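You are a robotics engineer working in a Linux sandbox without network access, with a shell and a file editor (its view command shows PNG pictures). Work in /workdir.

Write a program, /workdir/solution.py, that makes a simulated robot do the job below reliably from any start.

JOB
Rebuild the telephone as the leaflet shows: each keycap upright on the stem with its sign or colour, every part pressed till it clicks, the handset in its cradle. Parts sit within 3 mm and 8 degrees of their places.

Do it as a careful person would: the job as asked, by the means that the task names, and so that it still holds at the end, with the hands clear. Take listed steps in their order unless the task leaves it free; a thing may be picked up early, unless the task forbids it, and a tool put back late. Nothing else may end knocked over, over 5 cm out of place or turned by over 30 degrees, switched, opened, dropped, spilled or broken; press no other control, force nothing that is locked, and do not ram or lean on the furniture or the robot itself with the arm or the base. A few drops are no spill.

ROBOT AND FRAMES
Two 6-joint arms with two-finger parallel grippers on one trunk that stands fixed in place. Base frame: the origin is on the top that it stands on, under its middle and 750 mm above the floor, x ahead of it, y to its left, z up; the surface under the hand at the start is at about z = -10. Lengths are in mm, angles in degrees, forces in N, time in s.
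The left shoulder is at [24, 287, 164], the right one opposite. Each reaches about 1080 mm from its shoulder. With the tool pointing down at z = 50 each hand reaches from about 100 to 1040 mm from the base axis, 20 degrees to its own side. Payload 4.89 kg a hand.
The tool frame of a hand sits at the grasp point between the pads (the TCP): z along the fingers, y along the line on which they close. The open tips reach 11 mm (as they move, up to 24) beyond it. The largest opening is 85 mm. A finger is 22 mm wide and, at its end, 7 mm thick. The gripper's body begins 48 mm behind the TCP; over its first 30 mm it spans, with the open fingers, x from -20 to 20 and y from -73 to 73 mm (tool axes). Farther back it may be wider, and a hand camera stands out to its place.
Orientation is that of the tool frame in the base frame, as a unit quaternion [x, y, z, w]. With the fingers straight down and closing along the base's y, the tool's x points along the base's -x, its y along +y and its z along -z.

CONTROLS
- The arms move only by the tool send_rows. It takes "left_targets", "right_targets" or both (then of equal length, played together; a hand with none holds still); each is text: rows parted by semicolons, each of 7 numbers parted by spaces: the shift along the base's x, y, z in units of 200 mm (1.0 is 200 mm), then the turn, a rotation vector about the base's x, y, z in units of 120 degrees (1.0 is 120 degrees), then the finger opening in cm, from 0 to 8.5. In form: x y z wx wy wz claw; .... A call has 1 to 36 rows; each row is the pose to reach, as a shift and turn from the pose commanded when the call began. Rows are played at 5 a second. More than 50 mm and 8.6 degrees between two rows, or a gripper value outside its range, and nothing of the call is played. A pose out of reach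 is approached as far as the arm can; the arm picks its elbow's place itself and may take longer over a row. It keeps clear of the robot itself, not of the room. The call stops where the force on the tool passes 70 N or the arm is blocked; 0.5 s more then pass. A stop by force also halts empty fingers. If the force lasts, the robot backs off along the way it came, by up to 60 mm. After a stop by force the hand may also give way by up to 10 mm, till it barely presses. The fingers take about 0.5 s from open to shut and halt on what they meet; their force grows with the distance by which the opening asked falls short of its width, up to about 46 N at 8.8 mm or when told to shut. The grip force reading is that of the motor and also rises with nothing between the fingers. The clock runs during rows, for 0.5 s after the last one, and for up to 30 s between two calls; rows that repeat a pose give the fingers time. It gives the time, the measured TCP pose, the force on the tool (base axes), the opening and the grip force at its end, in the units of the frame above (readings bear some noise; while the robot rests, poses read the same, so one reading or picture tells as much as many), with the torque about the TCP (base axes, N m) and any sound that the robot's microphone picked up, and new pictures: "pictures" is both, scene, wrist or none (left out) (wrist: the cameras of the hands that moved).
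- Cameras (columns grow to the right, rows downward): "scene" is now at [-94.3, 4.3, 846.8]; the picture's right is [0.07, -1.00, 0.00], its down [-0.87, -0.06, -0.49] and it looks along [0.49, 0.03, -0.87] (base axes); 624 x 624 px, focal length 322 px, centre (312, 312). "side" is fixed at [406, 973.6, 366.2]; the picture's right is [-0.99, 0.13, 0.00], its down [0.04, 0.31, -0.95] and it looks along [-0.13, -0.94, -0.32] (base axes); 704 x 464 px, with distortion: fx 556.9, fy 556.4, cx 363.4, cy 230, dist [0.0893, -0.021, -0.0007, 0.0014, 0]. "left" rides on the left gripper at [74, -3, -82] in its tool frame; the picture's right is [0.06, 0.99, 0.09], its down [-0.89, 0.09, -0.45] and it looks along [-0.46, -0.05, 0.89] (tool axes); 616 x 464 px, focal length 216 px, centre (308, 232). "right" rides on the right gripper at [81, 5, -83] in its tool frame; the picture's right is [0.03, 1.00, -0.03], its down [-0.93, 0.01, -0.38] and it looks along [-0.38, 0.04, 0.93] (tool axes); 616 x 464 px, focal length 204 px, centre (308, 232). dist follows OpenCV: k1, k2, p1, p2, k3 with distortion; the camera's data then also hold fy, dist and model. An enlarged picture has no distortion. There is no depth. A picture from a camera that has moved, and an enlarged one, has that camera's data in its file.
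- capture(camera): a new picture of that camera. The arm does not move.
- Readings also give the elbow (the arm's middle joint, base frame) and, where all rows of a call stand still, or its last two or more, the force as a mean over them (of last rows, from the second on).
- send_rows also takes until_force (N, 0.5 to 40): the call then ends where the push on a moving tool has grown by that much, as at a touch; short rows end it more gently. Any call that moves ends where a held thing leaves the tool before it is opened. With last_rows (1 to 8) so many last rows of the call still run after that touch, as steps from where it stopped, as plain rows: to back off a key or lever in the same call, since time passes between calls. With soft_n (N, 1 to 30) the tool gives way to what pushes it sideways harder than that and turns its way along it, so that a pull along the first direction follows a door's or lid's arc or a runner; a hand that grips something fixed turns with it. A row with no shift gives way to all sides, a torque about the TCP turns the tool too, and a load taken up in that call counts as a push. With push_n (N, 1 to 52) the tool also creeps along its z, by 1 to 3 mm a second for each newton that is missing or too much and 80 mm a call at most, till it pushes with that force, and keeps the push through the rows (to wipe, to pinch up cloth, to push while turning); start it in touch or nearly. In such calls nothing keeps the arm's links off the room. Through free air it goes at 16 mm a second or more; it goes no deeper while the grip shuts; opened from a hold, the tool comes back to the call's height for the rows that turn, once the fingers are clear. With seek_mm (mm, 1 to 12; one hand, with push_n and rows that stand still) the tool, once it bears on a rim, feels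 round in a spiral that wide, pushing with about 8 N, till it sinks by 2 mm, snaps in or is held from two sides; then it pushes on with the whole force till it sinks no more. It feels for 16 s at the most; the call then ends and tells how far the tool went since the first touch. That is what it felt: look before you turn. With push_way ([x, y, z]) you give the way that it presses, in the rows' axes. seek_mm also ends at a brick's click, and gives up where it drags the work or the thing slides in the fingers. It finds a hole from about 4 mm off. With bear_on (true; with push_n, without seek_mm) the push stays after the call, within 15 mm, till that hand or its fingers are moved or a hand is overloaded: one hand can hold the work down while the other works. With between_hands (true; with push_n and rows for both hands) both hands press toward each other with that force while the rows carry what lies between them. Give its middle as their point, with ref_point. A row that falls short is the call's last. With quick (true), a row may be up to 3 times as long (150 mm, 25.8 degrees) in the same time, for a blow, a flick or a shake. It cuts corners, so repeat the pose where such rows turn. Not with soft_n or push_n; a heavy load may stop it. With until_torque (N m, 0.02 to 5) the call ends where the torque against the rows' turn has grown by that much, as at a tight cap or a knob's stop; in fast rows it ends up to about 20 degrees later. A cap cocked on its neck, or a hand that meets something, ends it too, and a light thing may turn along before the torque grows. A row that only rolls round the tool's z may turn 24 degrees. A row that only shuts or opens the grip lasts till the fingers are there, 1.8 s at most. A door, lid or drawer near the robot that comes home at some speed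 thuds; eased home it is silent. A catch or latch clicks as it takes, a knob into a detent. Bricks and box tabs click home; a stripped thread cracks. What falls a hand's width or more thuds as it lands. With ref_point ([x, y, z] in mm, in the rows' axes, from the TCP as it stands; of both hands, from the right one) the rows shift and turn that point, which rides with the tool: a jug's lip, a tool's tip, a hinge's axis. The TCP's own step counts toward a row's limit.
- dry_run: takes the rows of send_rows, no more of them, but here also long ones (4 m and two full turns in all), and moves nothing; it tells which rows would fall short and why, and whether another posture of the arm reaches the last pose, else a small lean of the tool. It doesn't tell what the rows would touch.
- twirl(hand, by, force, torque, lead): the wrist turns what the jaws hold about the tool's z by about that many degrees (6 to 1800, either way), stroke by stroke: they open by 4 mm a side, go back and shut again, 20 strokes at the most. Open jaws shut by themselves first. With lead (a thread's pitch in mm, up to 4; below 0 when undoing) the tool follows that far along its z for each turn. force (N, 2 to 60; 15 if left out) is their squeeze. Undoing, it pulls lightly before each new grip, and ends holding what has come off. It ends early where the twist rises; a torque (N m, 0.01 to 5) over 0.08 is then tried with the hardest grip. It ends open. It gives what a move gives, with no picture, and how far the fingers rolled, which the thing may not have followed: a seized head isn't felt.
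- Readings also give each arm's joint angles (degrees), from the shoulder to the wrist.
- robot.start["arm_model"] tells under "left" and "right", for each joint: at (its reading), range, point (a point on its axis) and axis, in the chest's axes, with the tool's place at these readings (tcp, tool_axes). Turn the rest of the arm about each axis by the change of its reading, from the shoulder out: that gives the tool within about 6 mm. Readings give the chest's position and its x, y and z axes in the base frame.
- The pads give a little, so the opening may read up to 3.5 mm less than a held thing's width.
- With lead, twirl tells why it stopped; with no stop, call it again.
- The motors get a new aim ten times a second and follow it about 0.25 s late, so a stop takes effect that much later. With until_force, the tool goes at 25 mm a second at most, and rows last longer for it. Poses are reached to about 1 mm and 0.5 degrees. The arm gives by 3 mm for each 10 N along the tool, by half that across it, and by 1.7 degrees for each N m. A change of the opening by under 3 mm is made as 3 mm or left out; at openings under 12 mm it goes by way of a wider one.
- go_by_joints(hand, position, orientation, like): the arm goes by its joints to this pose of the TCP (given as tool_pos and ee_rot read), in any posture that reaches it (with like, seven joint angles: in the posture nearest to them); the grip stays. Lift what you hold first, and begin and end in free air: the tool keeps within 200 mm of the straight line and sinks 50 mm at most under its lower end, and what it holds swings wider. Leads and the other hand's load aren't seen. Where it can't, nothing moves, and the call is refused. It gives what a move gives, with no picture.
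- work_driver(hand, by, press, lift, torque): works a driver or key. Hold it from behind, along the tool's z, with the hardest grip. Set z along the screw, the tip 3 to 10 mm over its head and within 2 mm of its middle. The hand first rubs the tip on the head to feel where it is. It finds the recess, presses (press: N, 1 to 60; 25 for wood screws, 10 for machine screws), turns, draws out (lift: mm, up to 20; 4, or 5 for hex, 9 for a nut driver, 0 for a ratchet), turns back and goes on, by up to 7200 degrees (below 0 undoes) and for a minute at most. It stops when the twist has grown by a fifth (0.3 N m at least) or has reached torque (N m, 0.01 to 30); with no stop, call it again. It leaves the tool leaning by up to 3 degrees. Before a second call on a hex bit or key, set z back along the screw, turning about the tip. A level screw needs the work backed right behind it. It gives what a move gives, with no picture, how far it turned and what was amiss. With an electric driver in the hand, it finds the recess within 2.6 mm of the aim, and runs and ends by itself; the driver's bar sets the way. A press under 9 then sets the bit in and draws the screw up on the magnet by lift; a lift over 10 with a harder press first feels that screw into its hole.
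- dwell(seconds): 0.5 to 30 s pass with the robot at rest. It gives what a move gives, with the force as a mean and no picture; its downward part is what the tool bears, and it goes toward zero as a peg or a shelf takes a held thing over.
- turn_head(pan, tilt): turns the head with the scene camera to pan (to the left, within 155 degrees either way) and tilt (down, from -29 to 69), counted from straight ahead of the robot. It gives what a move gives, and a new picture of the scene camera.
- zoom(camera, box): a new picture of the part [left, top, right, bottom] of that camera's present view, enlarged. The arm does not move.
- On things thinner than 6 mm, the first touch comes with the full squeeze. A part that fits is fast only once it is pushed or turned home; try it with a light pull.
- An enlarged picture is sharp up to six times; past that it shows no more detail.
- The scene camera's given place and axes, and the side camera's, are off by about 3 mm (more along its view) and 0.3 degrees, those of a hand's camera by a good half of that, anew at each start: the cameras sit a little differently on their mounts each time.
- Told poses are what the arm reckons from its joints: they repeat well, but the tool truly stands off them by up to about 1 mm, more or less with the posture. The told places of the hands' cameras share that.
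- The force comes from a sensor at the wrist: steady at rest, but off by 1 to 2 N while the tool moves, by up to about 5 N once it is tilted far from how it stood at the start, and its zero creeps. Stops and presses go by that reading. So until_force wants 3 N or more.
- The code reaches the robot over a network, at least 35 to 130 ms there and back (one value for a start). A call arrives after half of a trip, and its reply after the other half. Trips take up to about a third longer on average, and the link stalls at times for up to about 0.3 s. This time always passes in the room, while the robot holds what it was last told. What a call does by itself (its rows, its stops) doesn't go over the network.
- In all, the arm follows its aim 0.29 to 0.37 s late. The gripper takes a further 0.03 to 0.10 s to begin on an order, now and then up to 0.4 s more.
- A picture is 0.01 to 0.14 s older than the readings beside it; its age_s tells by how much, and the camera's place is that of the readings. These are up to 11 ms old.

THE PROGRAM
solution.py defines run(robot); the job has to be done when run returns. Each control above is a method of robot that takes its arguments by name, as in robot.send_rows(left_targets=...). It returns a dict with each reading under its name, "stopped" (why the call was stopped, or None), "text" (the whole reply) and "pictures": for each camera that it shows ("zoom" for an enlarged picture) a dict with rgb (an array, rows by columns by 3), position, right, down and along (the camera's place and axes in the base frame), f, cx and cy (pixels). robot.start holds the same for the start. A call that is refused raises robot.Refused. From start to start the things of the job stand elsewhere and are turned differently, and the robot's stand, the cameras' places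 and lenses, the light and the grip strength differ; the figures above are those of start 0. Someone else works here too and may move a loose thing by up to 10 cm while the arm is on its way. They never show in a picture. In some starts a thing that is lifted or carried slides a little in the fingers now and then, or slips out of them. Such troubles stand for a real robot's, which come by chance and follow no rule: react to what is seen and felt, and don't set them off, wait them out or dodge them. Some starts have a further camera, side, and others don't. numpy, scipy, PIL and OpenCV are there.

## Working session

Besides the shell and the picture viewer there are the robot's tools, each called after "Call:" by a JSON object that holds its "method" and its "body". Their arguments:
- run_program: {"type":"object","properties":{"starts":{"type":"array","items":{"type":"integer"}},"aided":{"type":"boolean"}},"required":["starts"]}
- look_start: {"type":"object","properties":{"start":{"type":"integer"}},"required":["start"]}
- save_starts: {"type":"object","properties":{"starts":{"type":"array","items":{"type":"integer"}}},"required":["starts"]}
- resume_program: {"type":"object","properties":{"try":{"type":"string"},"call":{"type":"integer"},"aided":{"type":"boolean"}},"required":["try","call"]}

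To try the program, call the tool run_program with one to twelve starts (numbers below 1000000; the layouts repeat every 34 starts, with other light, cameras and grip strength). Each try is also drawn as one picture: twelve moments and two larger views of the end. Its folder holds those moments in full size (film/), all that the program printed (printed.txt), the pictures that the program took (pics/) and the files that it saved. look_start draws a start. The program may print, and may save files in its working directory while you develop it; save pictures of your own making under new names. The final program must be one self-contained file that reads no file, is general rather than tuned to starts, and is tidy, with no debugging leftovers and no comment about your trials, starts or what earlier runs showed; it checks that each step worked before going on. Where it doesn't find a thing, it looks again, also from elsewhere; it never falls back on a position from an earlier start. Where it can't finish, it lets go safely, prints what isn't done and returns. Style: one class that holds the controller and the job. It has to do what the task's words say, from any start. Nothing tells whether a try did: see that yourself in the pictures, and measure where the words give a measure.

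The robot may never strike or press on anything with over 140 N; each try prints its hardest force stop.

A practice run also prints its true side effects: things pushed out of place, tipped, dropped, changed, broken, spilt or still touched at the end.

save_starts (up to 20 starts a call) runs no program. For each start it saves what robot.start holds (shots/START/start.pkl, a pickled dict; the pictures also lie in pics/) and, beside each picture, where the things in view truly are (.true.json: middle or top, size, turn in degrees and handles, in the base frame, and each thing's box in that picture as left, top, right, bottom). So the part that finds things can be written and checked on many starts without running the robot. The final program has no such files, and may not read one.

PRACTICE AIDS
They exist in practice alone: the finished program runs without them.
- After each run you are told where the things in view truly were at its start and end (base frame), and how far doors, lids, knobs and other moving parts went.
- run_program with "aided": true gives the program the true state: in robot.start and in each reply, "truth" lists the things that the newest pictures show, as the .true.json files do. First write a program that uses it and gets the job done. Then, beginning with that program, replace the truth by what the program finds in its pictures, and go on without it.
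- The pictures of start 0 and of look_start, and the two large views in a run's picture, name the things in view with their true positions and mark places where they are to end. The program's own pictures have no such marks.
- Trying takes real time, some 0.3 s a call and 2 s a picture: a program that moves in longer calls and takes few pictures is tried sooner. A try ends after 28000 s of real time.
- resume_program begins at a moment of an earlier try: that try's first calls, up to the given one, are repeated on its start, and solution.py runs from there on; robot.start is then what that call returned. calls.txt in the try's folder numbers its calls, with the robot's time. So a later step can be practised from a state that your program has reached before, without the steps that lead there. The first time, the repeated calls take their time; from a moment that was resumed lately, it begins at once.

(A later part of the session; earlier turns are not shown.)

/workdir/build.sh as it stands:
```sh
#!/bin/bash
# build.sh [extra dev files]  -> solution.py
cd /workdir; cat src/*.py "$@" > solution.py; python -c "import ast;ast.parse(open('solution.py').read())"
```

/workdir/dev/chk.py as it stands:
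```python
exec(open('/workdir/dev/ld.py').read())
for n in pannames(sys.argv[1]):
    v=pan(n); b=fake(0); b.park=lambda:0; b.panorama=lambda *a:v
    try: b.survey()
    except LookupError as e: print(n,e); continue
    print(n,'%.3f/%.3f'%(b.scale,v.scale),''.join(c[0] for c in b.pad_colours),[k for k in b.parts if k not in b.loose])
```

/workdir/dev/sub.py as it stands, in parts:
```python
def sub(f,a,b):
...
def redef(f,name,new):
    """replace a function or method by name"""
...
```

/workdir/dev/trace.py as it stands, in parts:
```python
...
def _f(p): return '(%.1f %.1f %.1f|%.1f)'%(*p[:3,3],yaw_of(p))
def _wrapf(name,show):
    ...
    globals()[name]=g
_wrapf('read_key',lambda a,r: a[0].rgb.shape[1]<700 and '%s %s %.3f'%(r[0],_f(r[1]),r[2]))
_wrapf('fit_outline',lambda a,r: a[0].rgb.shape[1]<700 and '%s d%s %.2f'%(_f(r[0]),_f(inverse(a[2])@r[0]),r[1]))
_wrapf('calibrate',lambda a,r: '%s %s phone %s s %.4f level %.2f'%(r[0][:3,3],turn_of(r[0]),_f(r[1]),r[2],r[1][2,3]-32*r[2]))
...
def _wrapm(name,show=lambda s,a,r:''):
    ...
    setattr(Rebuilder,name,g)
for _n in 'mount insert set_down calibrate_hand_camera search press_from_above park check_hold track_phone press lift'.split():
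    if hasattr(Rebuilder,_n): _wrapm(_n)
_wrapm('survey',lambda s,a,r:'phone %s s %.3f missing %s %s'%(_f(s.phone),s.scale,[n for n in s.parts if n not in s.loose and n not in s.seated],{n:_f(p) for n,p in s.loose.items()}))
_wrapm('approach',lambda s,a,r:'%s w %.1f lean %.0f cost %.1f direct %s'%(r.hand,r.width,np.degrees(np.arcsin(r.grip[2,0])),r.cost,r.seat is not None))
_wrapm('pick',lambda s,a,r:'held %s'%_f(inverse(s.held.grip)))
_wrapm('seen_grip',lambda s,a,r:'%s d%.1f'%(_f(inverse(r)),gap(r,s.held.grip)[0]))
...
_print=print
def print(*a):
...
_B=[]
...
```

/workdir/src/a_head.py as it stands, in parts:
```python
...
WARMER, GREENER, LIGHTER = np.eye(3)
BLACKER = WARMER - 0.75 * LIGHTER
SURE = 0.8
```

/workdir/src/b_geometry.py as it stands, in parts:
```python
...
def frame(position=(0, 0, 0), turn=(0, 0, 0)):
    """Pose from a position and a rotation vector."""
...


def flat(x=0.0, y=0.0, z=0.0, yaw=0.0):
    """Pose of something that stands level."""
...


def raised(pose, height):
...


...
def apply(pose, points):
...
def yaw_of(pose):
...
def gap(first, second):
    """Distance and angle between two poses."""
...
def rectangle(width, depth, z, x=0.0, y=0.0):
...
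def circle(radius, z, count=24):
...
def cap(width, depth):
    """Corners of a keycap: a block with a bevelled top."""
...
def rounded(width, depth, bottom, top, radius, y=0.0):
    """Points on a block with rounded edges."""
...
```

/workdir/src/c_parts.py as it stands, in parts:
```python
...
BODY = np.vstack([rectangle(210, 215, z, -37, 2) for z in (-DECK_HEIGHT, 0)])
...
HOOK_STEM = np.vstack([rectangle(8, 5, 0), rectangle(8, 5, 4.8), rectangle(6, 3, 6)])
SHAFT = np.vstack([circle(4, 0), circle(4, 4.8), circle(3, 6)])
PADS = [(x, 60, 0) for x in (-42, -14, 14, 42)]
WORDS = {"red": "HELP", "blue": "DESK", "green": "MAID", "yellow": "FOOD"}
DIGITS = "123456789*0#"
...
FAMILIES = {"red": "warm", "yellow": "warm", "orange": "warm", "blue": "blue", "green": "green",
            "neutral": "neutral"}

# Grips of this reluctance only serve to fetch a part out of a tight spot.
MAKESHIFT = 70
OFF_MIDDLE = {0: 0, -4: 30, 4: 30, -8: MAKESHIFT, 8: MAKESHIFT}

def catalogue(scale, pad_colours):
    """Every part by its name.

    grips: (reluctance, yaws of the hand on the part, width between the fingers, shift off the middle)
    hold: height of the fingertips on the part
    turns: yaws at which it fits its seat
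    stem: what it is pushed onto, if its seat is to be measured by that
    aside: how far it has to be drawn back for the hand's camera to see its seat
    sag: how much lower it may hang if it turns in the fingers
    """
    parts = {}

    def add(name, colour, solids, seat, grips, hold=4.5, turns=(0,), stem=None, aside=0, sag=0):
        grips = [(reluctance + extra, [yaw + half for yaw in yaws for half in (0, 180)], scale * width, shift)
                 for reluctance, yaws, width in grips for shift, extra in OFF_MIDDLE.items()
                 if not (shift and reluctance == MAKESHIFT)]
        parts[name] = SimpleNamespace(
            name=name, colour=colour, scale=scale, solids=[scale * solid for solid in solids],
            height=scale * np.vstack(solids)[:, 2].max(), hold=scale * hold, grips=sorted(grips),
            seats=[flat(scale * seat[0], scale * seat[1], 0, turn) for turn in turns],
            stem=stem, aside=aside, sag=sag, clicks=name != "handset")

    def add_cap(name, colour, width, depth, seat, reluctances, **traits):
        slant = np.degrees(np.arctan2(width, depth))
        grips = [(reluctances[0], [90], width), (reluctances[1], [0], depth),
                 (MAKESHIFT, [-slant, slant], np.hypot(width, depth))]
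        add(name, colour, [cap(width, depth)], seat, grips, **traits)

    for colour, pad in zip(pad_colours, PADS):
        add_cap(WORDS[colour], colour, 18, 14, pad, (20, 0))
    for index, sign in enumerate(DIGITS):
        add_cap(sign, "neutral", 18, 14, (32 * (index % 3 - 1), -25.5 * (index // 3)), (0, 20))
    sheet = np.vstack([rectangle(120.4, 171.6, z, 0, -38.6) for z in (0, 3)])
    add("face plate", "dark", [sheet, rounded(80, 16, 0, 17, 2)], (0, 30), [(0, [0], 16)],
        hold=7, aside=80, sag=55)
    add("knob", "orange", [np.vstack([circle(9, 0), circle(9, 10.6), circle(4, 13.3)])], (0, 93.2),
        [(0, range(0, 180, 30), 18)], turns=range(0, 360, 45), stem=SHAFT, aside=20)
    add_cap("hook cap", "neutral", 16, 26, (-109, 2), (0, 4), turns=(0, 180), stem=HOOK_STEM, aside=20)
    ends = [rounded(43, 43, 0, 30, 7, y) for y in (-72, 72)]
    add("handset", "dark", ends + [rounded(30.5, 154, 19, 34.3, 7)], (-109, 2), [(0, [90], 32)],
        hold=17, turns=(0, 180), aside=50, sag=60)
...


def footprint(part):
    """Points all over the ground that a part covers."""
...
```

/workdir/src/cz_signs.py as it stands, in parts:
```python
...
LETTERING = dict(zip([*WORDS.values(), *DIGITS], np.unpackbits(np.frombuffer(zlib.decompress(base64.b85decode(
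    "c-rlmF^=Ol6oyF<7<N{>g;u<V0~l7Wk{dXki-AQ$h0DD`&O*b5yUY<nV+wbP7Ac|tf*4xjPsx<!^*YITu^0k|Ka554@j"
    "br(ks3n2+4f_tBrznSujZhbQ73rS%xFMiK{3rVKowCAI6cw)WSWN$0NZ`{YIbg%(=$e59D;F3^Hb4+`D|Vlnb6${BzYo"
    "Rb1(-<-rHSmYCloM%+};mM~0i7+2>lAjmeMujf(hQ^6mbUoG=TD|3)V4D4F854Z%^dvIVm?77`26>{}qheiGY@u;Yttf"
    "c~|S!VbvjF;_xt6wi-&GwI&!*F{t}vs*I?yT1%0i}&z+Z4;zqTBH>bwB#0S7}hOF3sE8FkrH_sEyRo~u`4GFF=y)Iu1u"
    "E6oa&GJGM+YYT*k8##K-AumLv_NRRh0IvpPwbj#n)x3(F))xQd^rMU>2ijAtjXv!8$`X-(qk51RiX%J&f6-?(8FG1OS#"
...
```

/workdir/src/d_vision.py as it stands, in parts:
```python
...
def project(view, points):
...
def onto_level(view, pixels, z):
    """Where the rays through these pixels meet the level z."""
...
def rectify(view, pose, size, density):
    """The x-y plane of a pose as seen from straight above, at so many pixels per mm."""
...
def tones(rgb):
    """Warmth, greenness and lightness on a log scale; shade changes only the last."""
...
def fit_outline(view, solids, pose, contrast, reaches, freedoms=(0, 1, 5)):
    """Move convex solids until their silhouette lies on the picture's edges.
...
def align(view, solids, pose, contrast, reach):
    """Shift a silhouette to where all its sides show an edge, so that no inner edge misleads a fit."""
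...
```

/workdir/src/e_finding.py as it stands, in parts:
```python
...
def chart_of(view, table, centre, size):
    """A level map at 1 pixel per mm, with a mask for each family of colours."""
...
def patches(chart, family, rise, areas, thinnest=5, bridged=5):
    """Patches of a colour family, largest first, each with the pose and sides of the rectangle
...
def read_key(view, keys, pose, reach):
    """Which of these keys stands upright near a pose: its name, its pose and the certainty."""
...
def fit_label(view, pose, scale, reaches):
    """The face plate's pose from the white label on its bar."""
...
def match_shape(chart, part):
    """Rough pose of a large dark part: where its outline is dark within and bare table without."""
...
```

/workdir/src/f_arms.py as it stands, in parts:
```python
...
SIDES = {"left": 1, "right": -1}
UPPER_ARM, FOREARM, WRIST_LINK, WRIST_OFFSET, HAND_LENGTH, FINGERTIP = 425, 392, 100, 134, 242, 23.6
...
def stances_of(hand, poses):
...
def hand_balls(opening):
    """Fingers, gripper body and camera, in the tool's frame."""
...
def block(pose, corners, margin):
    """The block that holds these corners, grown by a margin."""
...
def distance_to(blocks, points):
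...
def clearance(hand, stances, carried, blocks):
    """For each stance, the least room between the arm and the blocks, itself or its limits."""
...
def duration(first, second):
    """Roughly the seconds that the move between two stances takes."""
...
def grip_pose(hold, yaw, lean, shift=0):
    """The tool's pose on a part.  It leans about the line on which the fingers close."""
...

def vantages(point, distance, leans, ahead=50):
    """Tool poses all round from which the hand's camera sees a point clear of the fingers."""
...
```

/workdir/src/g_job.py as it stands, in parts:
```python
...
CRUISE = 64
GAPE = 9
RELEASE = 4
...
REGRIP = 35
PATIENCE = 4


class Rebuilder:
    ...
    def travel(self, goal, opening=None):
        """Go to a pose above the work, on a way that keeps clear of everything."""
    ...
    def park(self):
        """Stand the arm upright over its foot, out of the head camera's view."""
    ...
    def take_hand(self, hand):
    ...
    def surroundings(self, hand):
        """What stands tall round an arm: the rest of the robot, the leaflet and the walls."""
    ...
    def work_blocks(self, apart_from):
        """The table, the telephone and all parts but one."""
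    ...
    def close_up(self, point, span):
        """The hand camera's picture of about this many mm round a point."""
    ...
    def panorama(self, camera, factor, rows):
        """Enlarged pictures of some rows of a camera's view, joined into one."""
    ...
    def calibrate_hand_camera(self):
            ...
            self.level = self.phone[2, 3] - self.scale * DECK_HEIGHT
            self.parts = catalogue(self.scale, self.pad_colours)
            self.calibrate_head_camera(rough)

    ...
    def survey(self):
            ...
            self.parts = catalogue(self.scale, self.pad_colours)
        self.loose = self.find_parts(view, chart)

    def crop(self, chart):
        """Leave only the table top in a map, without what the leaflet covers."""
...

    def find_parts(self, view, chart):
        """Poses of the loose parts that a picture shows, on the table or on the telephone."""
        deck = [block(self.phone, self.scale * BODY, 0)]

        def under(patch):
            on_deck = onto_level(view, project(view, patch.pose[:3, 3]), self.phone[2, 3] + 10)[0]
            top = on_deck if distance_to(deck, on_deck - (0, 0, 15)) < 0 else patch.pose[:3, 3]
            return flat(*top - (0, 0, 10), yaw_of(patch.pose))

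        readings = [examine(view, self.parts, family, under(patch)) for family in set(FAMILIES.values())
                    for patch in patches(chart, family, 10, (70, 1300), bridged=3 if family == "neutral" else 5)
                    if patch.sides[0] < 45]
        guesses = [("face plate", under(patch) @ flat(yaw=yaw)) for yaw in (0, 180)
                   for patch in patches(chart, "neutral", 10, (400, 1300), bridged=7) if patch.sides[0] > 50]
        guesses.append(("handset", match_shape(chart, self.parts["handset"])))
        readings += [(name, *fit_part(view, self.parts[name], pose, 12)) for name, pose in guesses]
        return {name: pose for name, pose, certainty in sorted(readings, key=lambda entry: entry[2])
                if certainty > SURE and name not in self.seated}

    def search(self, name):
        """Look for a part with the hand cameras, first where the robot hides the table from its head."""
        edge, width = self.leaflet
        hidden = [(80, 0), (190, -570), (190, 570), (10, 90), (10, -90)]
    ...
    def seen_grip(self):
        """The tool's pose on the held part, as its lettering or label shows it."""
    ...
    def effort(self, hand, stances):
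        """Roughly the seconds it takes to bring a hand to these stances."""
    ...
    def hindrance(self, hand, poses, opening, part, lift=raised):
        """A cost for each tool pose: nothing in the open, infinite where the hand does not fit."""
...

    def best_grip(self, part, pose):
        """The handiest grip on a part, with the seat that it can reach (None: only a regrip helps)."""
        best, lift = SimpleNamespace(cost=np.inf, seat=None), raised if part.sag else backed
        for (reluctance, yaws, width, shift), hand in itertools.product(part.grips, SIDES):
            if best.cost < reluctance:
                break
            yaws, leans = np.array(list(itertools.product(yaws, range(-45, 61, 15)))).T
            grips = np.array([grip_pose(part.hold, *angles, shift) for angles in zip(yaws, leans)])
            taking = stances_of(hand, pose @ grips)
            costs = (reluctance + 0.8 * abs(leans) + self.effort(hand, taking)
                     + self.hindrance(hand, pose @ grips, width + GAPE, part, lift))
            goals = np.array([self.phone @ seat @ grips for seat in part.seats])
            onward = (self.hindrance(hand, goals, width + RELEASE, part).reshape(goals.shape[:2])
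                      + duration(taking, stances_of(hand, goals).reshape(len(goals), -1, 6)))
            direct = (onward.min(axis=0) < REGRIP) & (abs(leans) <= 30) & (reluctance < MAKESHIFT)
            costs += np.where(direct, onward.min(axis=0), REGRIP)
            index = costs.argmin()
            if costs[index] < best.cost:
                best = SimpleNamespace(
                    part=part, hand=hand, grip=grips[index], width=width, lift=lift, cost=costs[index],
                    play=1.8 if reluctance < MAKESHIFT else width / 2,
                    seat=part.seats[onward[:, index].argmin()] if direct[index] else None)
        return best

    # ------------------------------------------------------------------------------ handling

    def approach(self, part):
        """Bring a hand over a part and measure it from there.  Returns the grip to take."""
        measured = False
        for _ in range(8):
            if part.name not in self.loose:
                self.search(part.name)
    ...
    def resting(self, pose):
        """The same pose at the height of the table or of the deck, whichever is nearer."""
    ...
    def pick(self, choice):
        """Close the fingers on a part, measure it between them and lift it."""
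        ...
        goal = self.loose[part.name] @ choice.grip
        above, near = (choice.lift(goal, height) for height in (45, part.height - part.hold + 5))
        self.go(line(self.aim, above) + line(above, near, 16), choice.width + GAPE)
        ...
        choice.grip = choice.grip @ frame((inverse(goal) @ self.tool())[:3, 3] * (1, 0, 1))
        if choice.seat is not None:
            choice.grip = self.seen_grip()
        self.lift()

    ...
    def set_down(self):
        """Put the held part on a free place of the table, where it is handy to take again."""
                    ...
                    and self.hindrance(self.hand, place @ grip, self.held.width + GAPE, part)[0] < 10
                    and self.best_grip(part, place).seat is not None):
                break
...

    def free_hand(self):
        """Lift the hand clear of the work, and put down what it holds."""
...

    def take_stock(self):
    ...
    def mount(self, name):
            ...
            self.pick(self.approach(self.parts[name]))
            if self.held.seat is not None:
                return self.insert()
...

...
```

View /workdir/tmp/m.png

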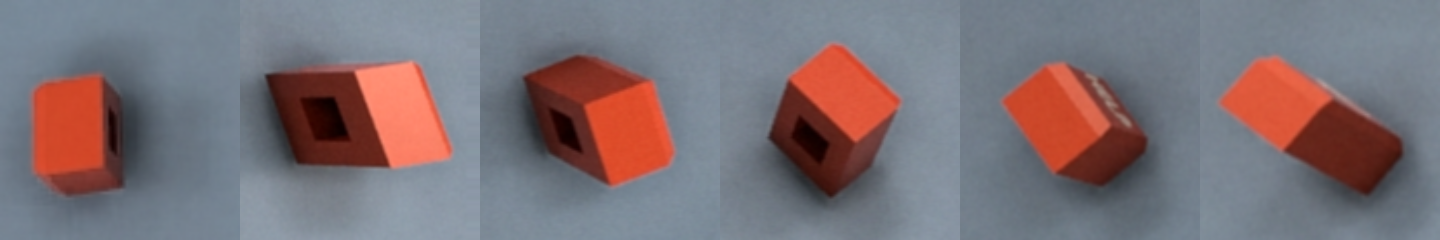

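```bash
cd /workdir && cp -r src tmp/src_026 && cat > tmp/e.py <<'E'
exec(open('dev/sub.py').read())
redef(C,'catalogue','''
def catalogue(scale, pad_colours):
    """Every part by its name, and the forms in which the small ones can lie tipped over.

    grips: (reluctance, yaws of the hand on it, width between the fingers, shift off the middle)
    hold: height of the fingertips on it
    turns: yaws at which it fits its seat
    stem: what it is pushed onto, if its seat is to be measured by that
    aside: how far it has to be drawn back for the hand's camera to see its seat
    sag: how much lower it may hang if it turns in the fingers
    forms: names of its tipped forms
    pitch: how far a form is tipped toward its x
    """
    parts = {}

    def add(name, colour, solids, grips, seat=(0, 0), turns=(0,), hold=4.5, stem=None, aside=0,
            sag=0, forms=(), pitch=0):
        grips = [(reluctance + extra, [*yaws, *np.add(yaws, 180)], scale * width, shift)
                 for reluctance, yaws, width in grips for shift, extra in OFF_MIDDLE.items()
                 if not (shift and reluctance == MAKESHIFT)]
        parts[name] = SimpleNamespace(
            name=name, colour=colour, scale=scale, solids=[scale * solid for solid in solids],
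            height=scale * np.vstack(solids)[:, 2].max(), hold=scale * hold, grips=sorted(grips),
            seats=[flat(scale * seat[0], scale * seat[1], 0, turn) for turn in turns],
            stem=stem, aside=aside, sag=sag, forms=forms, pitch=pitch, clicks=name != "handset")

    def add_forms(kind, colour, solid):
        for face, (pitch, yaw) in FACES.items():
            points = apply(frame(turn=(0, pitch, 0)) @ flat(yaw=yaw), solid)
            size = np.ptp(points, axis=0)
            points -= points.min(axis=0) + size * (0.5, 0.5, 0)
            add(f"{kind} on its {face}", colour, [points], [(0, [0], size[1]), (20, [90], size[0])],
                pitch=pitch)
        return [f"{kind} on its {face}" for face in FACES]

    def add_cap(name, kind, colour, sides, reluctances, seat, **traits):
        slant = np.degrees(np.arctan2(*sides))
        grips = [(reluctances[0], [90], sides[0]), (reluctances[1], [0], sides[1]),
                 (MAKESHIFT, [-slant, slant], np.hypot(*sides))]
        add(name, colour, [cap(*sides)], grips, seat, forms=add_forms(kind, colour, cap(*sides)),
            **traits)

    for colour, pad in zip(pad_colours, PADS):
        add_cap(WORDS[colour], f"{FAMILIES[colour]} key", colour, (18, 14), (20, 0), pad)
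    for index, sign in enumerate(DIGITS):
        row, column = divmod(index, 3)
        add_cap(sign, "ivory key", "neutral", (18, 14), (0, 20), (32 * (column - 1), -25.5 * row))
    sheet = np.vstack([rectangle(120.4, 171.6, z, 0, -38.6) for z in (0, 3)])
    add("face plate", "dark", [sheet, rounded(80, 16, 0, 17, 2)], [(0, [0], 16)], (0, 30),
        hold=7, aside=80, sag=55)
    knob = np.vstack([circle(9, 0), circle(9, 10.6), circle(7, 12.3), circle(3.5, 13.3)])
    add("knob", "orange", [knob], [(0, range(0, 180, 30), 18)], (0, 93.2), range(0, 360, 45),
        stem=SHAFT, aside=20, forms=add_forms("knob", "orange", knob))
    add_cap("hook cap", "hook cap", "neutral", (26, 16), (4, 0), (-109, 2), turns=(90, 270),
            stem=HOOK_STEM, aside=20)
    ends = [rounded(43, 43, 0, 30, 7, y) for y in (-72, 72)]
    add("handset", "dark", ends + [rounded(30.5, 154, 19, 34.3, 7)], [(0, [90], 32)], (-109, 2),
        (0, 180), hold=17, aside=50, sag=60)
    return parts
''')
sub(C,"# Grips of this reluctance","""# Pitch and yaw that lay a small part on another face.
FACES = {"side": (90, 90), "end": (90, 0), "top": (180, 90)}

# Grips of this reluctance""")
sub(C,'''            "neutral": "neutral"}
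''','''            "neutral": "neutral"}
CONTRASTS = {"warm": WARMER, "blue": -WARMER, "green": GREENER, "neutral": WARMER}
''')
redef(E,'fit_part','''
def fit_large(view, part, pose):
    """Pose of the face plate or the handset near a guess, and the certainty."""
    pose, _ = fit_outline(view, part.solids, pose, BLACKER, (12, 12, 6, 6, 3))
    pose = align(view, part.solids, pose, BLACKER, 30)
    pose, share = fit_outline(view, part.solids, pose, BLACKER, (3, 3))
    if part.name == "face plate":
        pose, label_share = fit_label(view, pose, part.scale, (3, 1.5, 0.8))
        share = min(1.4 * share, label_share)
    return pose, share ** 0.3


def fit_blank(view, part, pose):
    """Pose of a small part that shows no lettering, near a guess of its place; and the certainty."""
    contrast, fits = CONTRASTS[FAMILIES[part.colour]], []
    for yaw in range(0, 360 if part.pitch == 90 else 180, 45):
        fit, share = fit_outline(view, part.solids, pose @ flat(yaw=yaw), contrast, (12, 6, 6, 3, 3))
        if share > 0.4:
            fit = align(view, part.solids, fit, contrast, 6)
            fit, share = fit_outline(view, part.solids, fit, contrast, (1.2, 0.8))
        fits.append((fit, share))
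    pose, share = max(fits, key=lambda fit: fit[1])
    top = tones(rectify(view, raised(pose, part.height), (8 * part.scale, 13 * part.scale), 2))
    return pose, share ** 0.5, top[..., 2].std()
''')
redef(E,'examine','''
def examine(view, parts, family, pose, reach, tipped=True):
    """Name, pose and certainty of the small part of this colour family near a pose."""
    alike = [part for part in parts.values() if FAMILIES.get(part.colour) == family]
    readings = [read_key(view, [part for part in alike if part.name in LETTERING], pose, reach)]
    if readings[0][2] < SURE:
        readings += [(part.name, *fit_blank(view, part, pose)[:2]) for part in alike
                     if part.name not in LETTERING and (tipped or not part.pitch)]
    return max(readings, key=lambda reading: reading[2])
''')
redef(G,'find_parts','''
    def find_parts(self, view, chart):
        """Poses of the loose parts that a picture shows, on the table or on the telephone."""
        deck = [block(self.phone, self.scale * BODY, 0)]

        def under(patch):
            on_deck = onto_level(view, project(view, patch.pose[:3, 3]), self.phone[2, 3] + 10)[0]
            top = on_deck if distance_to(deck, on_deck - (0, 0, 15)) < 0 else patch.pose[:3, 3]
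            return flat(*top - (0, 0, 10), yaw_of(patch.pose))

        small = [(family, under(patch)) for family in CONTRASTS for patch in
                 patches(chart, family, 10, (70, 1300), bridged=3 if family == "neutral" else 5)
                 if patch.sides[0] < 45]
        large = [("face plate", under(patch) @ flat(yaw=yaw)) for yaw in (0, 180) for patch in
                 patches(chart, "neutral", 10, (400, 1700), bridged=7) if patch.sides[0] > 50]
        large.append(("handset", match_shape(chart, self.parts["handset"])))
        readings = [examine(view, self.parts, family, pose, 8, tipped=pose[2, 3] < self.level + 10)
                    for family, pose in small]
        readings += [(name, *fit_large(view, self.parts[name], pose)) for name, pose in large]
        return {name: pose for name, pose, certainty in sorted(readings, key=lambda entry: entry[2])
                if certainty > SURE and name not in self.seated}
''')
redef(G,'search','''
    def hover(self, point):
        """Bring a hand camera over a point of the table.  Returns whether one can get there."""
        poses, outlooks = vantages(point, 150, (10, 30), ahead=25), []
        for hand in SIDES:
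            blocks, stances = self.surroundings(hand), stances_of(hand, poses)
            room = clearance(hand, stances, hand_balls(32), blocks + self.work_blocks(None))
            sight = distance_to(blocks, (point + (poses @ self.mounts[hand])[:, :3, 3]) / 2)
            costs = self.effort(hand, stances) - np.minimum(sight, 50)
            outlooks += [(cost, hand, pose) for cost, pose in zip(costs[room > 5], poses[room > 5])]
        if outlooks:
            _, hand, pose = min(outlooks, key=lambda outlook: outlook[0])
            self.take_hand(hand)
            self.travel(pose, 32)
        return bool(outlooks)

    def search(self, part):
        """Find a part that has tipped over, or that the robot or the leaflet hides from the head."""
        edge, width = self.leaflet
        hidden = [(80, 0), (190, -570), (190, 570), (10, 90), (10, -90)]
        hidden += [apply(edge, (40, side * (width / 2 + 50), 0))[:2] for side in (-1, 1)]
        self.stand_up(part)
        for x, y in hidden + list(itertools.product((220, 440), (-400, -130, 130, 400))):
            if part.name not in self.loose and self.hover(np.array([x, y, self.level])):
                view = self.panorama(self.hand, 3, (0, 1))
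                chart = chart_of(view, self.table_tones[self.hand], (x, y, self.level), (480, 480))
                self.crop(chart)
                for name, pose in self.find_parts(view, chart).items():
                    known = any(gap(pose, other)[0] < 10 for other in self.loose.values())
                    if not (known and self.parts[name].pitch):
                        self.loose[name] = pose
                self.stand_up(part)
        if part.name not in self.loose:
            raise LookupError("it is nowhere to be seen")
''')
redef(G,'measure','''
    def measure(self, part, pose):
        """Name, pose and certainty of what the hand camera shows where a part should be."""
        view = self.close_up(apply(pose, (0, 0, part.height)), 1.2 * np.ptp(footprint(part)) + 28)
        if part.colour == "dark":
            return part.name, *fit_large(view, part, pose)
        return examine(view, self.parts, FAMILIES[part.colour], pose, 14)
''')
redef(G,'best_grip','''
    def best_grip(self, part, pose):
        """The handiest grip on a part.  A direct one reaches its seat, or can roll a tipped one."""
        best, lift = SimpleNamespace(cost=np.inf, direct=False), raised if part.sag else backed
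        for (reluctance, yaws, width, shift), hand in itertools.product(part.grips, SIDES):
            if best.cost < reluctance:
                break
            yaws, leans = np.array(list(itertools.product(yaws, LEANS))).T
            grips = np.array([grip_pose(part.hold, *angles, shift) for angles in zip(yaws, leans)])
            taking = stances_of(hand, pose @ grips)
            costs = (reluctance + self.effort(hand, taking)
                     + self.hindrance(hand, pose @ grips, width + GAPE, part, lift))
            if part.pitch:
                onward = np.zeros((1, len(grips)))
                direct = ((yaws % 180 == 0) & np.isin(leans - np.copysign(90, leans), LEANS)
                          & ((grips[:, 0, 2] < 0) | (part.pitch == 180)))
                costs += np.where(direct, 0, REGRIP + 0.8 * abs(leans))
            else:
                goals = np.array([self.phone @ seat @ grips for seat in part.seats])
                onward = (self.hindrance(hand, goals, width + RELEASE, part).reshape(goals.shape[:2])
                          + duration(taking, stances_of(hand, goals).reshape(len(goals), -1, 6)))
                direct = (onward.min(axis=0) < REGRIP) & (abs(leans) <= 30) & (reluctance < MAKESHIFT)
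                costs += np.where(direct, onward.min(axis=0), REGRIP) + 0.8 * abs(leans)
            index = costs.argmin()
            if costs[index] < best.cost:
                best = SimpleNamespace(
                    part=part, hand=hand, grip=grips[index], width=width, lift=lift,
                    cost=costs[index], play=1.8 if reluctance < MAKESHIFT else width / 2,
                    direct=direct[index], seat=part.seats[onward[:, index].argmin()])
        return best
''')
redef(G,'approach','''
    def choose(self, part):
        """The grip to take on a loose part, and the pose from which the hand goes down to it."""
        pose = self.loose[part.name] = self.resting(self.loose[part.name])
        choice = self.best_grip(part, pose)
        if choice.cost == np.inf:
            raise RuntimeError("no hand can get at it")
        return choice, choice.lift(pose @ choice.grip, CRUISE)

    def approach(self, part):
        """Bring a hand over a part and measure it from there.  Returns the grip to take."""
        measured = False
        for _ in range(8):
            if part.name not in self.loose:
                self.search(part)
            choice, above = self.choose(part)
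            distance, angle = gap(above, self.aim)
            if measured and choice.hand == self.hand and distance < 25 and angle < 12:
                return choice
            self.take_hand(choice.hand)
            self.travel(above, choice.width + GAPE)
            name, pose, certainty = self.measure(part, self.loose.pop(part.name))
            if certainty < SURE:
                raise LookupError("it is not where it was")
            measured = name == part.name
            if name in self.loose:
                self.loose[part.name] = self.loose[name]
            self.loose[name] = pose
        raise LookupError("it cannot be made out")
''')
sub(G,"""        if choice.seat is not None:
            choice.grip = self.seen_grip()""","""        if choice.direct:
            choice.grip = self.seen_grip()""")
sub(G,"part.height - part.hold + 5","part.height + 3")
sub(G,"and self.best_grip(part, place).seat is not None):","and self.best_grip(part, place).direct):")
sub(G,"            if self.held.seat is not None:","            if self.held.direct:")
sub(G,"""    def free_hand(self):""",'''    def stand_up(self, part):
        """Roll what may be this part, tipped over, by quarter turns until it stands upright."""
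        handled = False
        for _ in range(8):
            form = next((name for name in part.forms if name in self.loose), None)
            if form is None or not self.hover(self.loose[form][:3, 3]):
                return
            name, pose, certainty = self.measure(self.parts[form], self.loose.pop(form))
            if certainty < SURE and handled:
                raise LookupError("it has rolled away")
            if certainty > SURE:
                self.loose[name] = pose
            if certainty > SURE and name in part.forms:
                choice, above = self.choose(self.parts[name])
                self.take_hand(choice.hand)
                self.travel(above, choice.width + GAPE)
                self.pick(choice)
                if choice.direct:
                    choice.grip = rolled(choice.part, choice.grip)
                self.set_down()
                handled = True

    def free_hand(self):''')
sub(G,"PATIENCE = 4\n","PATIENCE = 4\nLEANS = range(-45, 61, 15)\n")
sub(F,"def vantages(",'''def rolled(form, grip):
    """A leaning grip after a quarter turn to the other side, high enough for the fingertips."""
    grip = frame(turn=(0, np.copysign(90, grip[0, 2]), 0)) @ raised(grip, -form.height / 2)
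    tips = apply(grip, [(x, 0, FINGERTIP) for x in (-11, 11)])
    return raised(grip, max(np.ptp(form.solids[0][:, 0]) / 2, 3 - tips[:, 2].min()))


def vantages(''')
sub('dev/trace.py',"r.cost,r.seat is not None))","r.cost,r.direct))")
sub('dev/trace.py',"_wrapf('fit_outline',lambda a,r: a[0].rgb.shape[1]<700 and","_wrapf('fit_outline',lambda a,r: _B[0]._in in('track_phone','seen_grip') and")
sub('dev/trace.py',"_wrapf('read_key',lambda a,r: a[0].rgb.shape[1]<700 and '%s %s %.3f'%(r[0],_f(r[1]),r[2]))\n","")
sub('dev/trace.py',"_wrapm('pick',","_wrapm('measure',lambda s,a,r:'%s %s %.3f'%(r[0],_f(r[1]),r[2]))\n_wrapm('pick',")
sub('dev/trace.py',"press lift","press stand_up")
E
python tmp/e.py; cat > dev/t_tip.py <<'E'

def _tip(b,name,yaws,times):
    """roll an upright part over on purpose"""
    part=b.parts[name]
    if name not in b.loose: return
    pose=b.loose.pop(name); b.hover(pose[:3,3]); pose=b.measure(part,pose)[1]@flat(yaw=yaws)
    solid=apply(flat(yaw=-yaws),part.solids[0])
    for k in range(times):
        size=np.ptp(solid,axis=0); solid=solid-solid.min(0)-size*(.5,.5,0)
        f=SimpleNamespace(**vars(b.parts[part.forms[2]])); f.name='x'+name; f.solids=[solid]; f.height=size[2]; f.colour='none'
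        f.grips=[(0,[0,180],size[1],0)]; b.parts[f.name]=f; b.loose[f.name]=pose
        c,above=b.choose(f)
        if not c.direct: _print('cannot tip',name); return
        b.take_hand(c.hand); b.travel(above,c.width+GAPE); b.pick(c)
        solid=apply(frame(turn=(0,np.copysign(90,c.grip[0,2]),0)),solid)
        c.grip=rolled(f,c.grip); b.set_down(); pose=b.loose[f.name]
        b.hover(pose[:3,3]); b._in='tipped %s %d %d %s'%(name.replace(' ','_'),yaws,k,' '.join('%.1f'%x for x in pose[:3,3])); b.close_up(apply(pose,(0,0,13)),50)
def _main(b):
    b.take_stock()
    for a in (('knob',0,2),('hook cap',90,2),('DESK',90,2),('MAID',0,1),('FOOD',90,1),('1',90,2),('2',0,1),('3',90,1)):
        try: _tip(b,*a)
        except b.mishaps as e: print(a,e); b.free_hand()
    b.park(); b.panorama("scene", 6, (1.5, 2.5, 3.5))
E
./build.sh dev/trace.py dev/t_tip.py; rm -rf runs/026*/pics; time python dev/chk.py '026_start3[4-7]_[01]'
```

```text
026_start34_0 0.997/0.996 rbgy ['warm key on its side', 'warm key on its end', 'warm key on its top', 'blue key on its side', 'blue key on its end', 'blue key on its top', 'green key on its side', 'green key on its end', 'green key on its top', 'ivory key on its side', 'ivory key on its end', 'ivory key on its top', 'knob on its end', 'knob on its top', 'knob', 'hook cap on its side', 'hook cap on its end', 'hook cap']
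026_start35_0 0.948/0.941 rbgy ['warm key on its side', 'warm key on its end', 'warm key on its top', 'blue key on its side', 'blue key on its end', 'blue key on its top', 'green key on its side', 'green key on its end', 'green key on its top', 'ivory key on its side', 'ivory key on its end', 'ivory key on its top', 'knob on its end', 'knob on its top', 'knob', 'hook cap on its side', 'hook cap on its end', 'hook cap']
026_start36_0 0.924/0.931 rbgy ['warm key on its side', 'warm key on its end', 'warm key on its top', 'blue key on its side', 'blue key on its end', 'blue key on its top', 'green key on its side', 'green key on its end', 'green key on its top', 'ivory key on its side', 'ivory key on its end', 'ivory key on its top', 'knob on its end', 'knob on its top', 'knob', 'hook cap on its side', 'hook cap on its end', 'hook cap']
026_start36_1 the telephone is not in sight
026_start37_0 0.954/0.955 rbgy ['warm key on its side', 'warm key on its end', 'warm key on its top', 'blue key on its side', 'blue key on its end', 'blue key on its top', 'green key on its side', 'green key on its end', 'green key on its top', 'ivory key on its side', 'ivory key on its end', 'ivory key on its top', 'knob on its end', 'knob on its top', 'knob', 'hook cap on its side', 'hook cap on its end', 'hook cap']
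026_start37_1 0.954/0.955 rbgy ['warm key on its end', 'warm key on its top', 'HELP', 'blue key on its side', 'blue key on its end', 'blue key on its top', 'green key on its side', 'green key on its end', 'green key on its top', 'ivory key on its side', 'ivory key on its end', 'ivory key on its top', 'knob on its side', 'knob on its end', 'knob', 'hook cap on its side', 'hook cap on its end', 'hook cap']
real	0m31.875s
user	0m31.887s
sys	0m0.296s
```

```bash
cd /workdir && wc -l src/* && cat src/a_head.py src/b_geometry.py src/c_parts.py
```

```text
   23 src/a_head.py
   87 src/b_geometry.py
  101 src/c_parts.py
   21 src/cz_signs.py
  123 src/d_vision.py
  268 src/e_finding.py
  201 src/f_arms.py
  640 src/g_job.py
 1464 total
"""Rebuild the bedside telephone in the order of its leaflet.

The head camera maps the table.  One arm works at a time while the other stands upright out of
the way.  Each hand camera is calibrated on the telephone's circuit board, and then measures every
part before the grip, in the fingers and on its seat.  Lengths are in mm, angles in degrees, and a
pose is a 4 x 4 matrix in the base frame.
"""
import base64
import itertools
import zlib
from collections import Counter
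from types import SimpleNamespace

import cv2
import numpy as np
from scipy import ndimage
from scipy.optimize import least_squares
from scipy.spatial.transform import Rotation

WARMER, GREENER, LIGHTER = np.eye(3)
BLACKER = WARMER - 0.75 * LIGHTER
SURE = 0.8


# ---------------------------------------------------------------------------------- poses

def frame(position=(0, 0, 0), turn=(0, 0, 0)):
    """Pose from a position and a rotation vector."""
    pose = np.eye(4)
    pose[:3, :3] = cv2.Rodrigues(np.radians(np.array(turn, float)))[0]
    pose[:3, 3] = position
    return pose


def flat(x=0.0, y=0.0, z=0.0, yaw=0.0):
    """Pose of something that stands level."""
    return frame((x, y, z), (0, 0, yaw))


def raised(pose, height):
    return flat(z=height) @ pose


def backed(poses, height):
    """Tool poses drawn back along the fingers until they are this much higher."""
    poses = np.array(poses)
    poses[..., :3, 3] += poses[..., :3, 2] * height / poses[..., 2:3, 2]
    return poses


def inverse(pose):
    return np.linalg.inv(pose)


def apply(pose, points):
    return np.asarray(points, float) @ pose[:3, :3].T + pose[:3, 3]


def turn_of(pose):
    return Rotation.from_matrix(pose[..., :3, :3]).as_rotvec(degrees=True)


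def yaw_of(pose):
    return np.degrees(np.arctan2(pose[1, 0], pose[0, 0]))


def wrap(angle):
    return (angle + 180) % 360 - 180


def norm(vectors):
    return np.linalg.norm(vectors, axis=-1)


def gap(first, second):
    """Distance and angle between two poses."""
    return norm(first[:3, 3] - second[:3, 3]), norm(turn_of(inverse(first) @ second))


def nudge(pose, freedoms, amounts):
    """Move a pose along (0, 1, 2) and about (3, 4, 5) its own axes."""
    step = np.zeros(6)
    step[list(freedoms)] = amounts
    return pose @ frame(step[:3], step[3:])


def rectangle(width, depth, z, x=0.0, y=0.0):
    return np.array([(x + i * width / 2, y + j * depth / 2, z)
                     for i, j in ((-1, -1), (1, -1), (1, 1), (-1, 1))])


def circle(radius, z, count=24):
    angles = np.arange(count) * 2 * np.pi / count
    return np.column_stack([radius * np.cos(angles), radius * np.sin(angles), np.full(count, z)])


def cap(width, depth):
    """Corners of a keycap: a block with a bevelled top."""
    return np.vstack([rectangle(width, depth, 0), rectangle(width, depth, 9.5),
                      rectangle(width - 2.4, depth - 2.4, 13)])


def rounded(width, depth, bottom, top, radius, y=0.0):
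    """Points on a block with rounded edges."""
    ball = np.vstack([circle(radius * np.cos(a), radius * np.sin(a), 12)
                      for a in np.radians(np.arange(-80, 81, 20))])
    core = np.vstack([rectangle(width - 2 * radius, depth - 2 * radius, z, 0, y)
                      for z in (bottom + radius, top - radius)])
    return (core[:, None] + ball).reshape(-1, 3)


# ---------------------------------------------------------------------------------- the telephone
# Nominal shapes; the common scale is measured at the start.  The telephone's frame lies on its
# deck at the stem of key 2, with x along a row of keys and y toward the coloured row.  A part's
# frame lies under its middle and is turned like the telephone's when the part is seated.

DECK_HEIGHT = 32
BODY = np.vstack([rectangle(210, 215, z, -37, 2) for z in (-DECK_HEIGHT, 0)])
RIMS = [np.vstack([rectangle(56, 56, z, -109, y) for z in (0, 8)]) for y in (-70, 74)]
BOARD = rectangle(120.4, 171.9, 0, 0, -8.25)
LABEL = rectangle(66.3, 10.4, 17.1)
HOOK_STEM = np.vstack([rectangle(8, 5, 0), rectangle(8, 5, 4.8), rectangle(6, 3, 6)])
SHAFT = np.vstack([circle(4, 0), circle(4, 4.8), circle(3, 6)])
PADS = [(x, 60, 0) for x in (-42, -14, 14, 42)]
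WORDS = {"red": "HELP", "blue": "DESK", "green": "MAID", "yellow": "FOOD"}
DIGITS = "123456789*0#"
STEPS = [list(WORDS.values()), list(DIGITS[:6]), list(DIGITS[6:]), ["face plate"],
         ["knob", "hook cap"], ["handset"]]

# Warmth and greenness of the pads, counted from the table's own.
HUES = {"red": (1.15, -0.4), "blue": (-0.75, 0), "green": (0.13, 0.5), "yellow": (1.55, 0.45),
        "neutral": (0.3, 0)}
FAMILIES = {"red": "warm", "yellow": "warm", "orange": "warm", "blue": "blue", "green": "green",
            "neutral": "neutral"}
CONTRASTS = {"warm": WARMER, "blue": -WARMER, "green": GREENER, "neutral": WARMER}

# Pitch and yaw that lay a small part on another face.
FACES = {"side": (90, 90), "end": (90, 0), "top": (180, 90)}

# Grips of this reluctance only serve to fetch a part out of a tight spot.
MAKESHIFT = 70
OFF_MIDDLE = {0: 0, -4: 30, 4: 30, -8: MAKESHIFT, 8: MAKESHIFT}


def catalogue(scale, pad_colours):
    """Every part by its name, and the forms in which the small ones can lie tipped over.

    grips: (reluctance, yaws of the hand on it, width between the fingers, shift off the middle)
    hold: height of the fingertips on it
    turns: yaws at which it fits its seat
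    stem: what it is pushed onto, if its seat is to be measured by that
    aside: how far it has to be drawn back for the hand's camera to see its seat
    sag: how much lower it may hang if it turns in the fingers
    forms: names of its tipped forms
    pitch: how far a form is tipped toward its x
    """
    parts = {}

    def add(name, colour, solids, grips, seat=(0, 0), turns=(0,), hold=4.5, stem=None, aside=0,
            sag=0, forms=(), pitch=0):
        grips = [(reluctance + extra, [*yaws, *np.add(yaws, 180)], scale * width, shift)
                 for reluctance, yaws, width in grips for shift, extra in OFF_MIDDLE.items()
                 if not (shift and reluctance == MAKESHIFT)]
        parts[name] = SimpleNamespace(
            name=name, colour=colour, scale=scale, solids=[scale * solid for solid in solids],
            height=scale * np.vstack(solids)[:, 2].max(), hold=scale * hold, grips=sorted(grips),
            seats=[flat(scale * seat[0], scale * seat[1], 0, turn) for turn in turns],
            stem=stem, aside=aside, sag=sag, forms=forms, pitch=pitch, clicks=name != "handset")

    def add_forms(kind, colour, solid):
        for face, (pitch, yaw) in FACES.items():
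            points = apply(frame(turn=(0, pitch, 0)) @ flat(yaw=yaw), solid)
            size = np.ptp(points, axis=0)
            points -= points.min(axis=0) + size * (0.5, 0.5, 0)
            add(f"{kind} on its {face}", colour, [points], [(0, [0], size[1]), (20, [90], size[0])],
                pitch=pitch)
        return [f"{kind} on its {face}" for face in FACES]

    def add_cap(name, kind, colour, sides, reluctances, seat, **traits):
        slant = np.degrees(np.arctan2(*sides))
        grips = [(reluctances[0], [90], sides[0]), (reluctances[1], [0], sides[1]),
                 (MAKESHIFT, [-slant, slant], np.hypot(*sides))]
        add(name, colour, [cap(*sides)], grips, seat, forms=add_forms(kind, colour, cap(*sides)),
            **traits)

    for colour, pad in zip(pad_colours, PADS):
        add_cap(WORDS[colour], f"{FAMILIES[colour]} key", colour, (18, 14), (20, 0), pad)
    for index, sign in enumerate(DIGITS):
        row, column = divmod(index, 3)
        add_cap(sign, "ivory key", "neutral", (18, 14), (0, 20), (32 * (column - 1), -25.5 * row))
    sheet = np.vstack([rectangle(120.4, 171.6, z, 0, -38.6) for z in (0, 3)])
    add("face plate", "dark", [sheet, rounded(80, 16, 0, 17, 2)], [(0, [0], 16)], (0, 30),
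        hold=7, aside=80, sag=55)
    knob = np.vstack([circle(9, 0), circle(9, 10.6), circle(7, 12.3), circle(3.5, 13.3)])
    add("knob", "orange", [knob], [(0, range(0, 180, 30), 18)], (0, 93.2), range(0, 360, 45),
        stem=SHAFT, aside=20, forms=add_forms("knob", "orange", knob))
    add_cap("hook cap", "hook cap", "neutral", (26, 16), (4, 0), (-109, 2), turns=(90, 270),
            stem=HOOK_STEM, aside=20)
    ends = [rounded(43, 43, 0, 30, 7, y) for y in (-72, 72)]
    add("handset", "dark", ends + [rounded(30.5, 154, 19, 34.3, 7)], [(0, [90], 32)], (-109, 2),
        (0, 180), hold=17, aside=50, sag=60)
    return parts


def footprint(part):
    """Points all over the ground that a part covers."""
    corners = np.vstack(part.solids)
    xs, ys = (np.linspace(low, high, int((high - low) / 20) + 2)
              for low, high in zip(corners.min(axis=0)[:2], corners.max(axis=0)))
    return np.array([(x, y, 0) for x in xs for y in ys])
```

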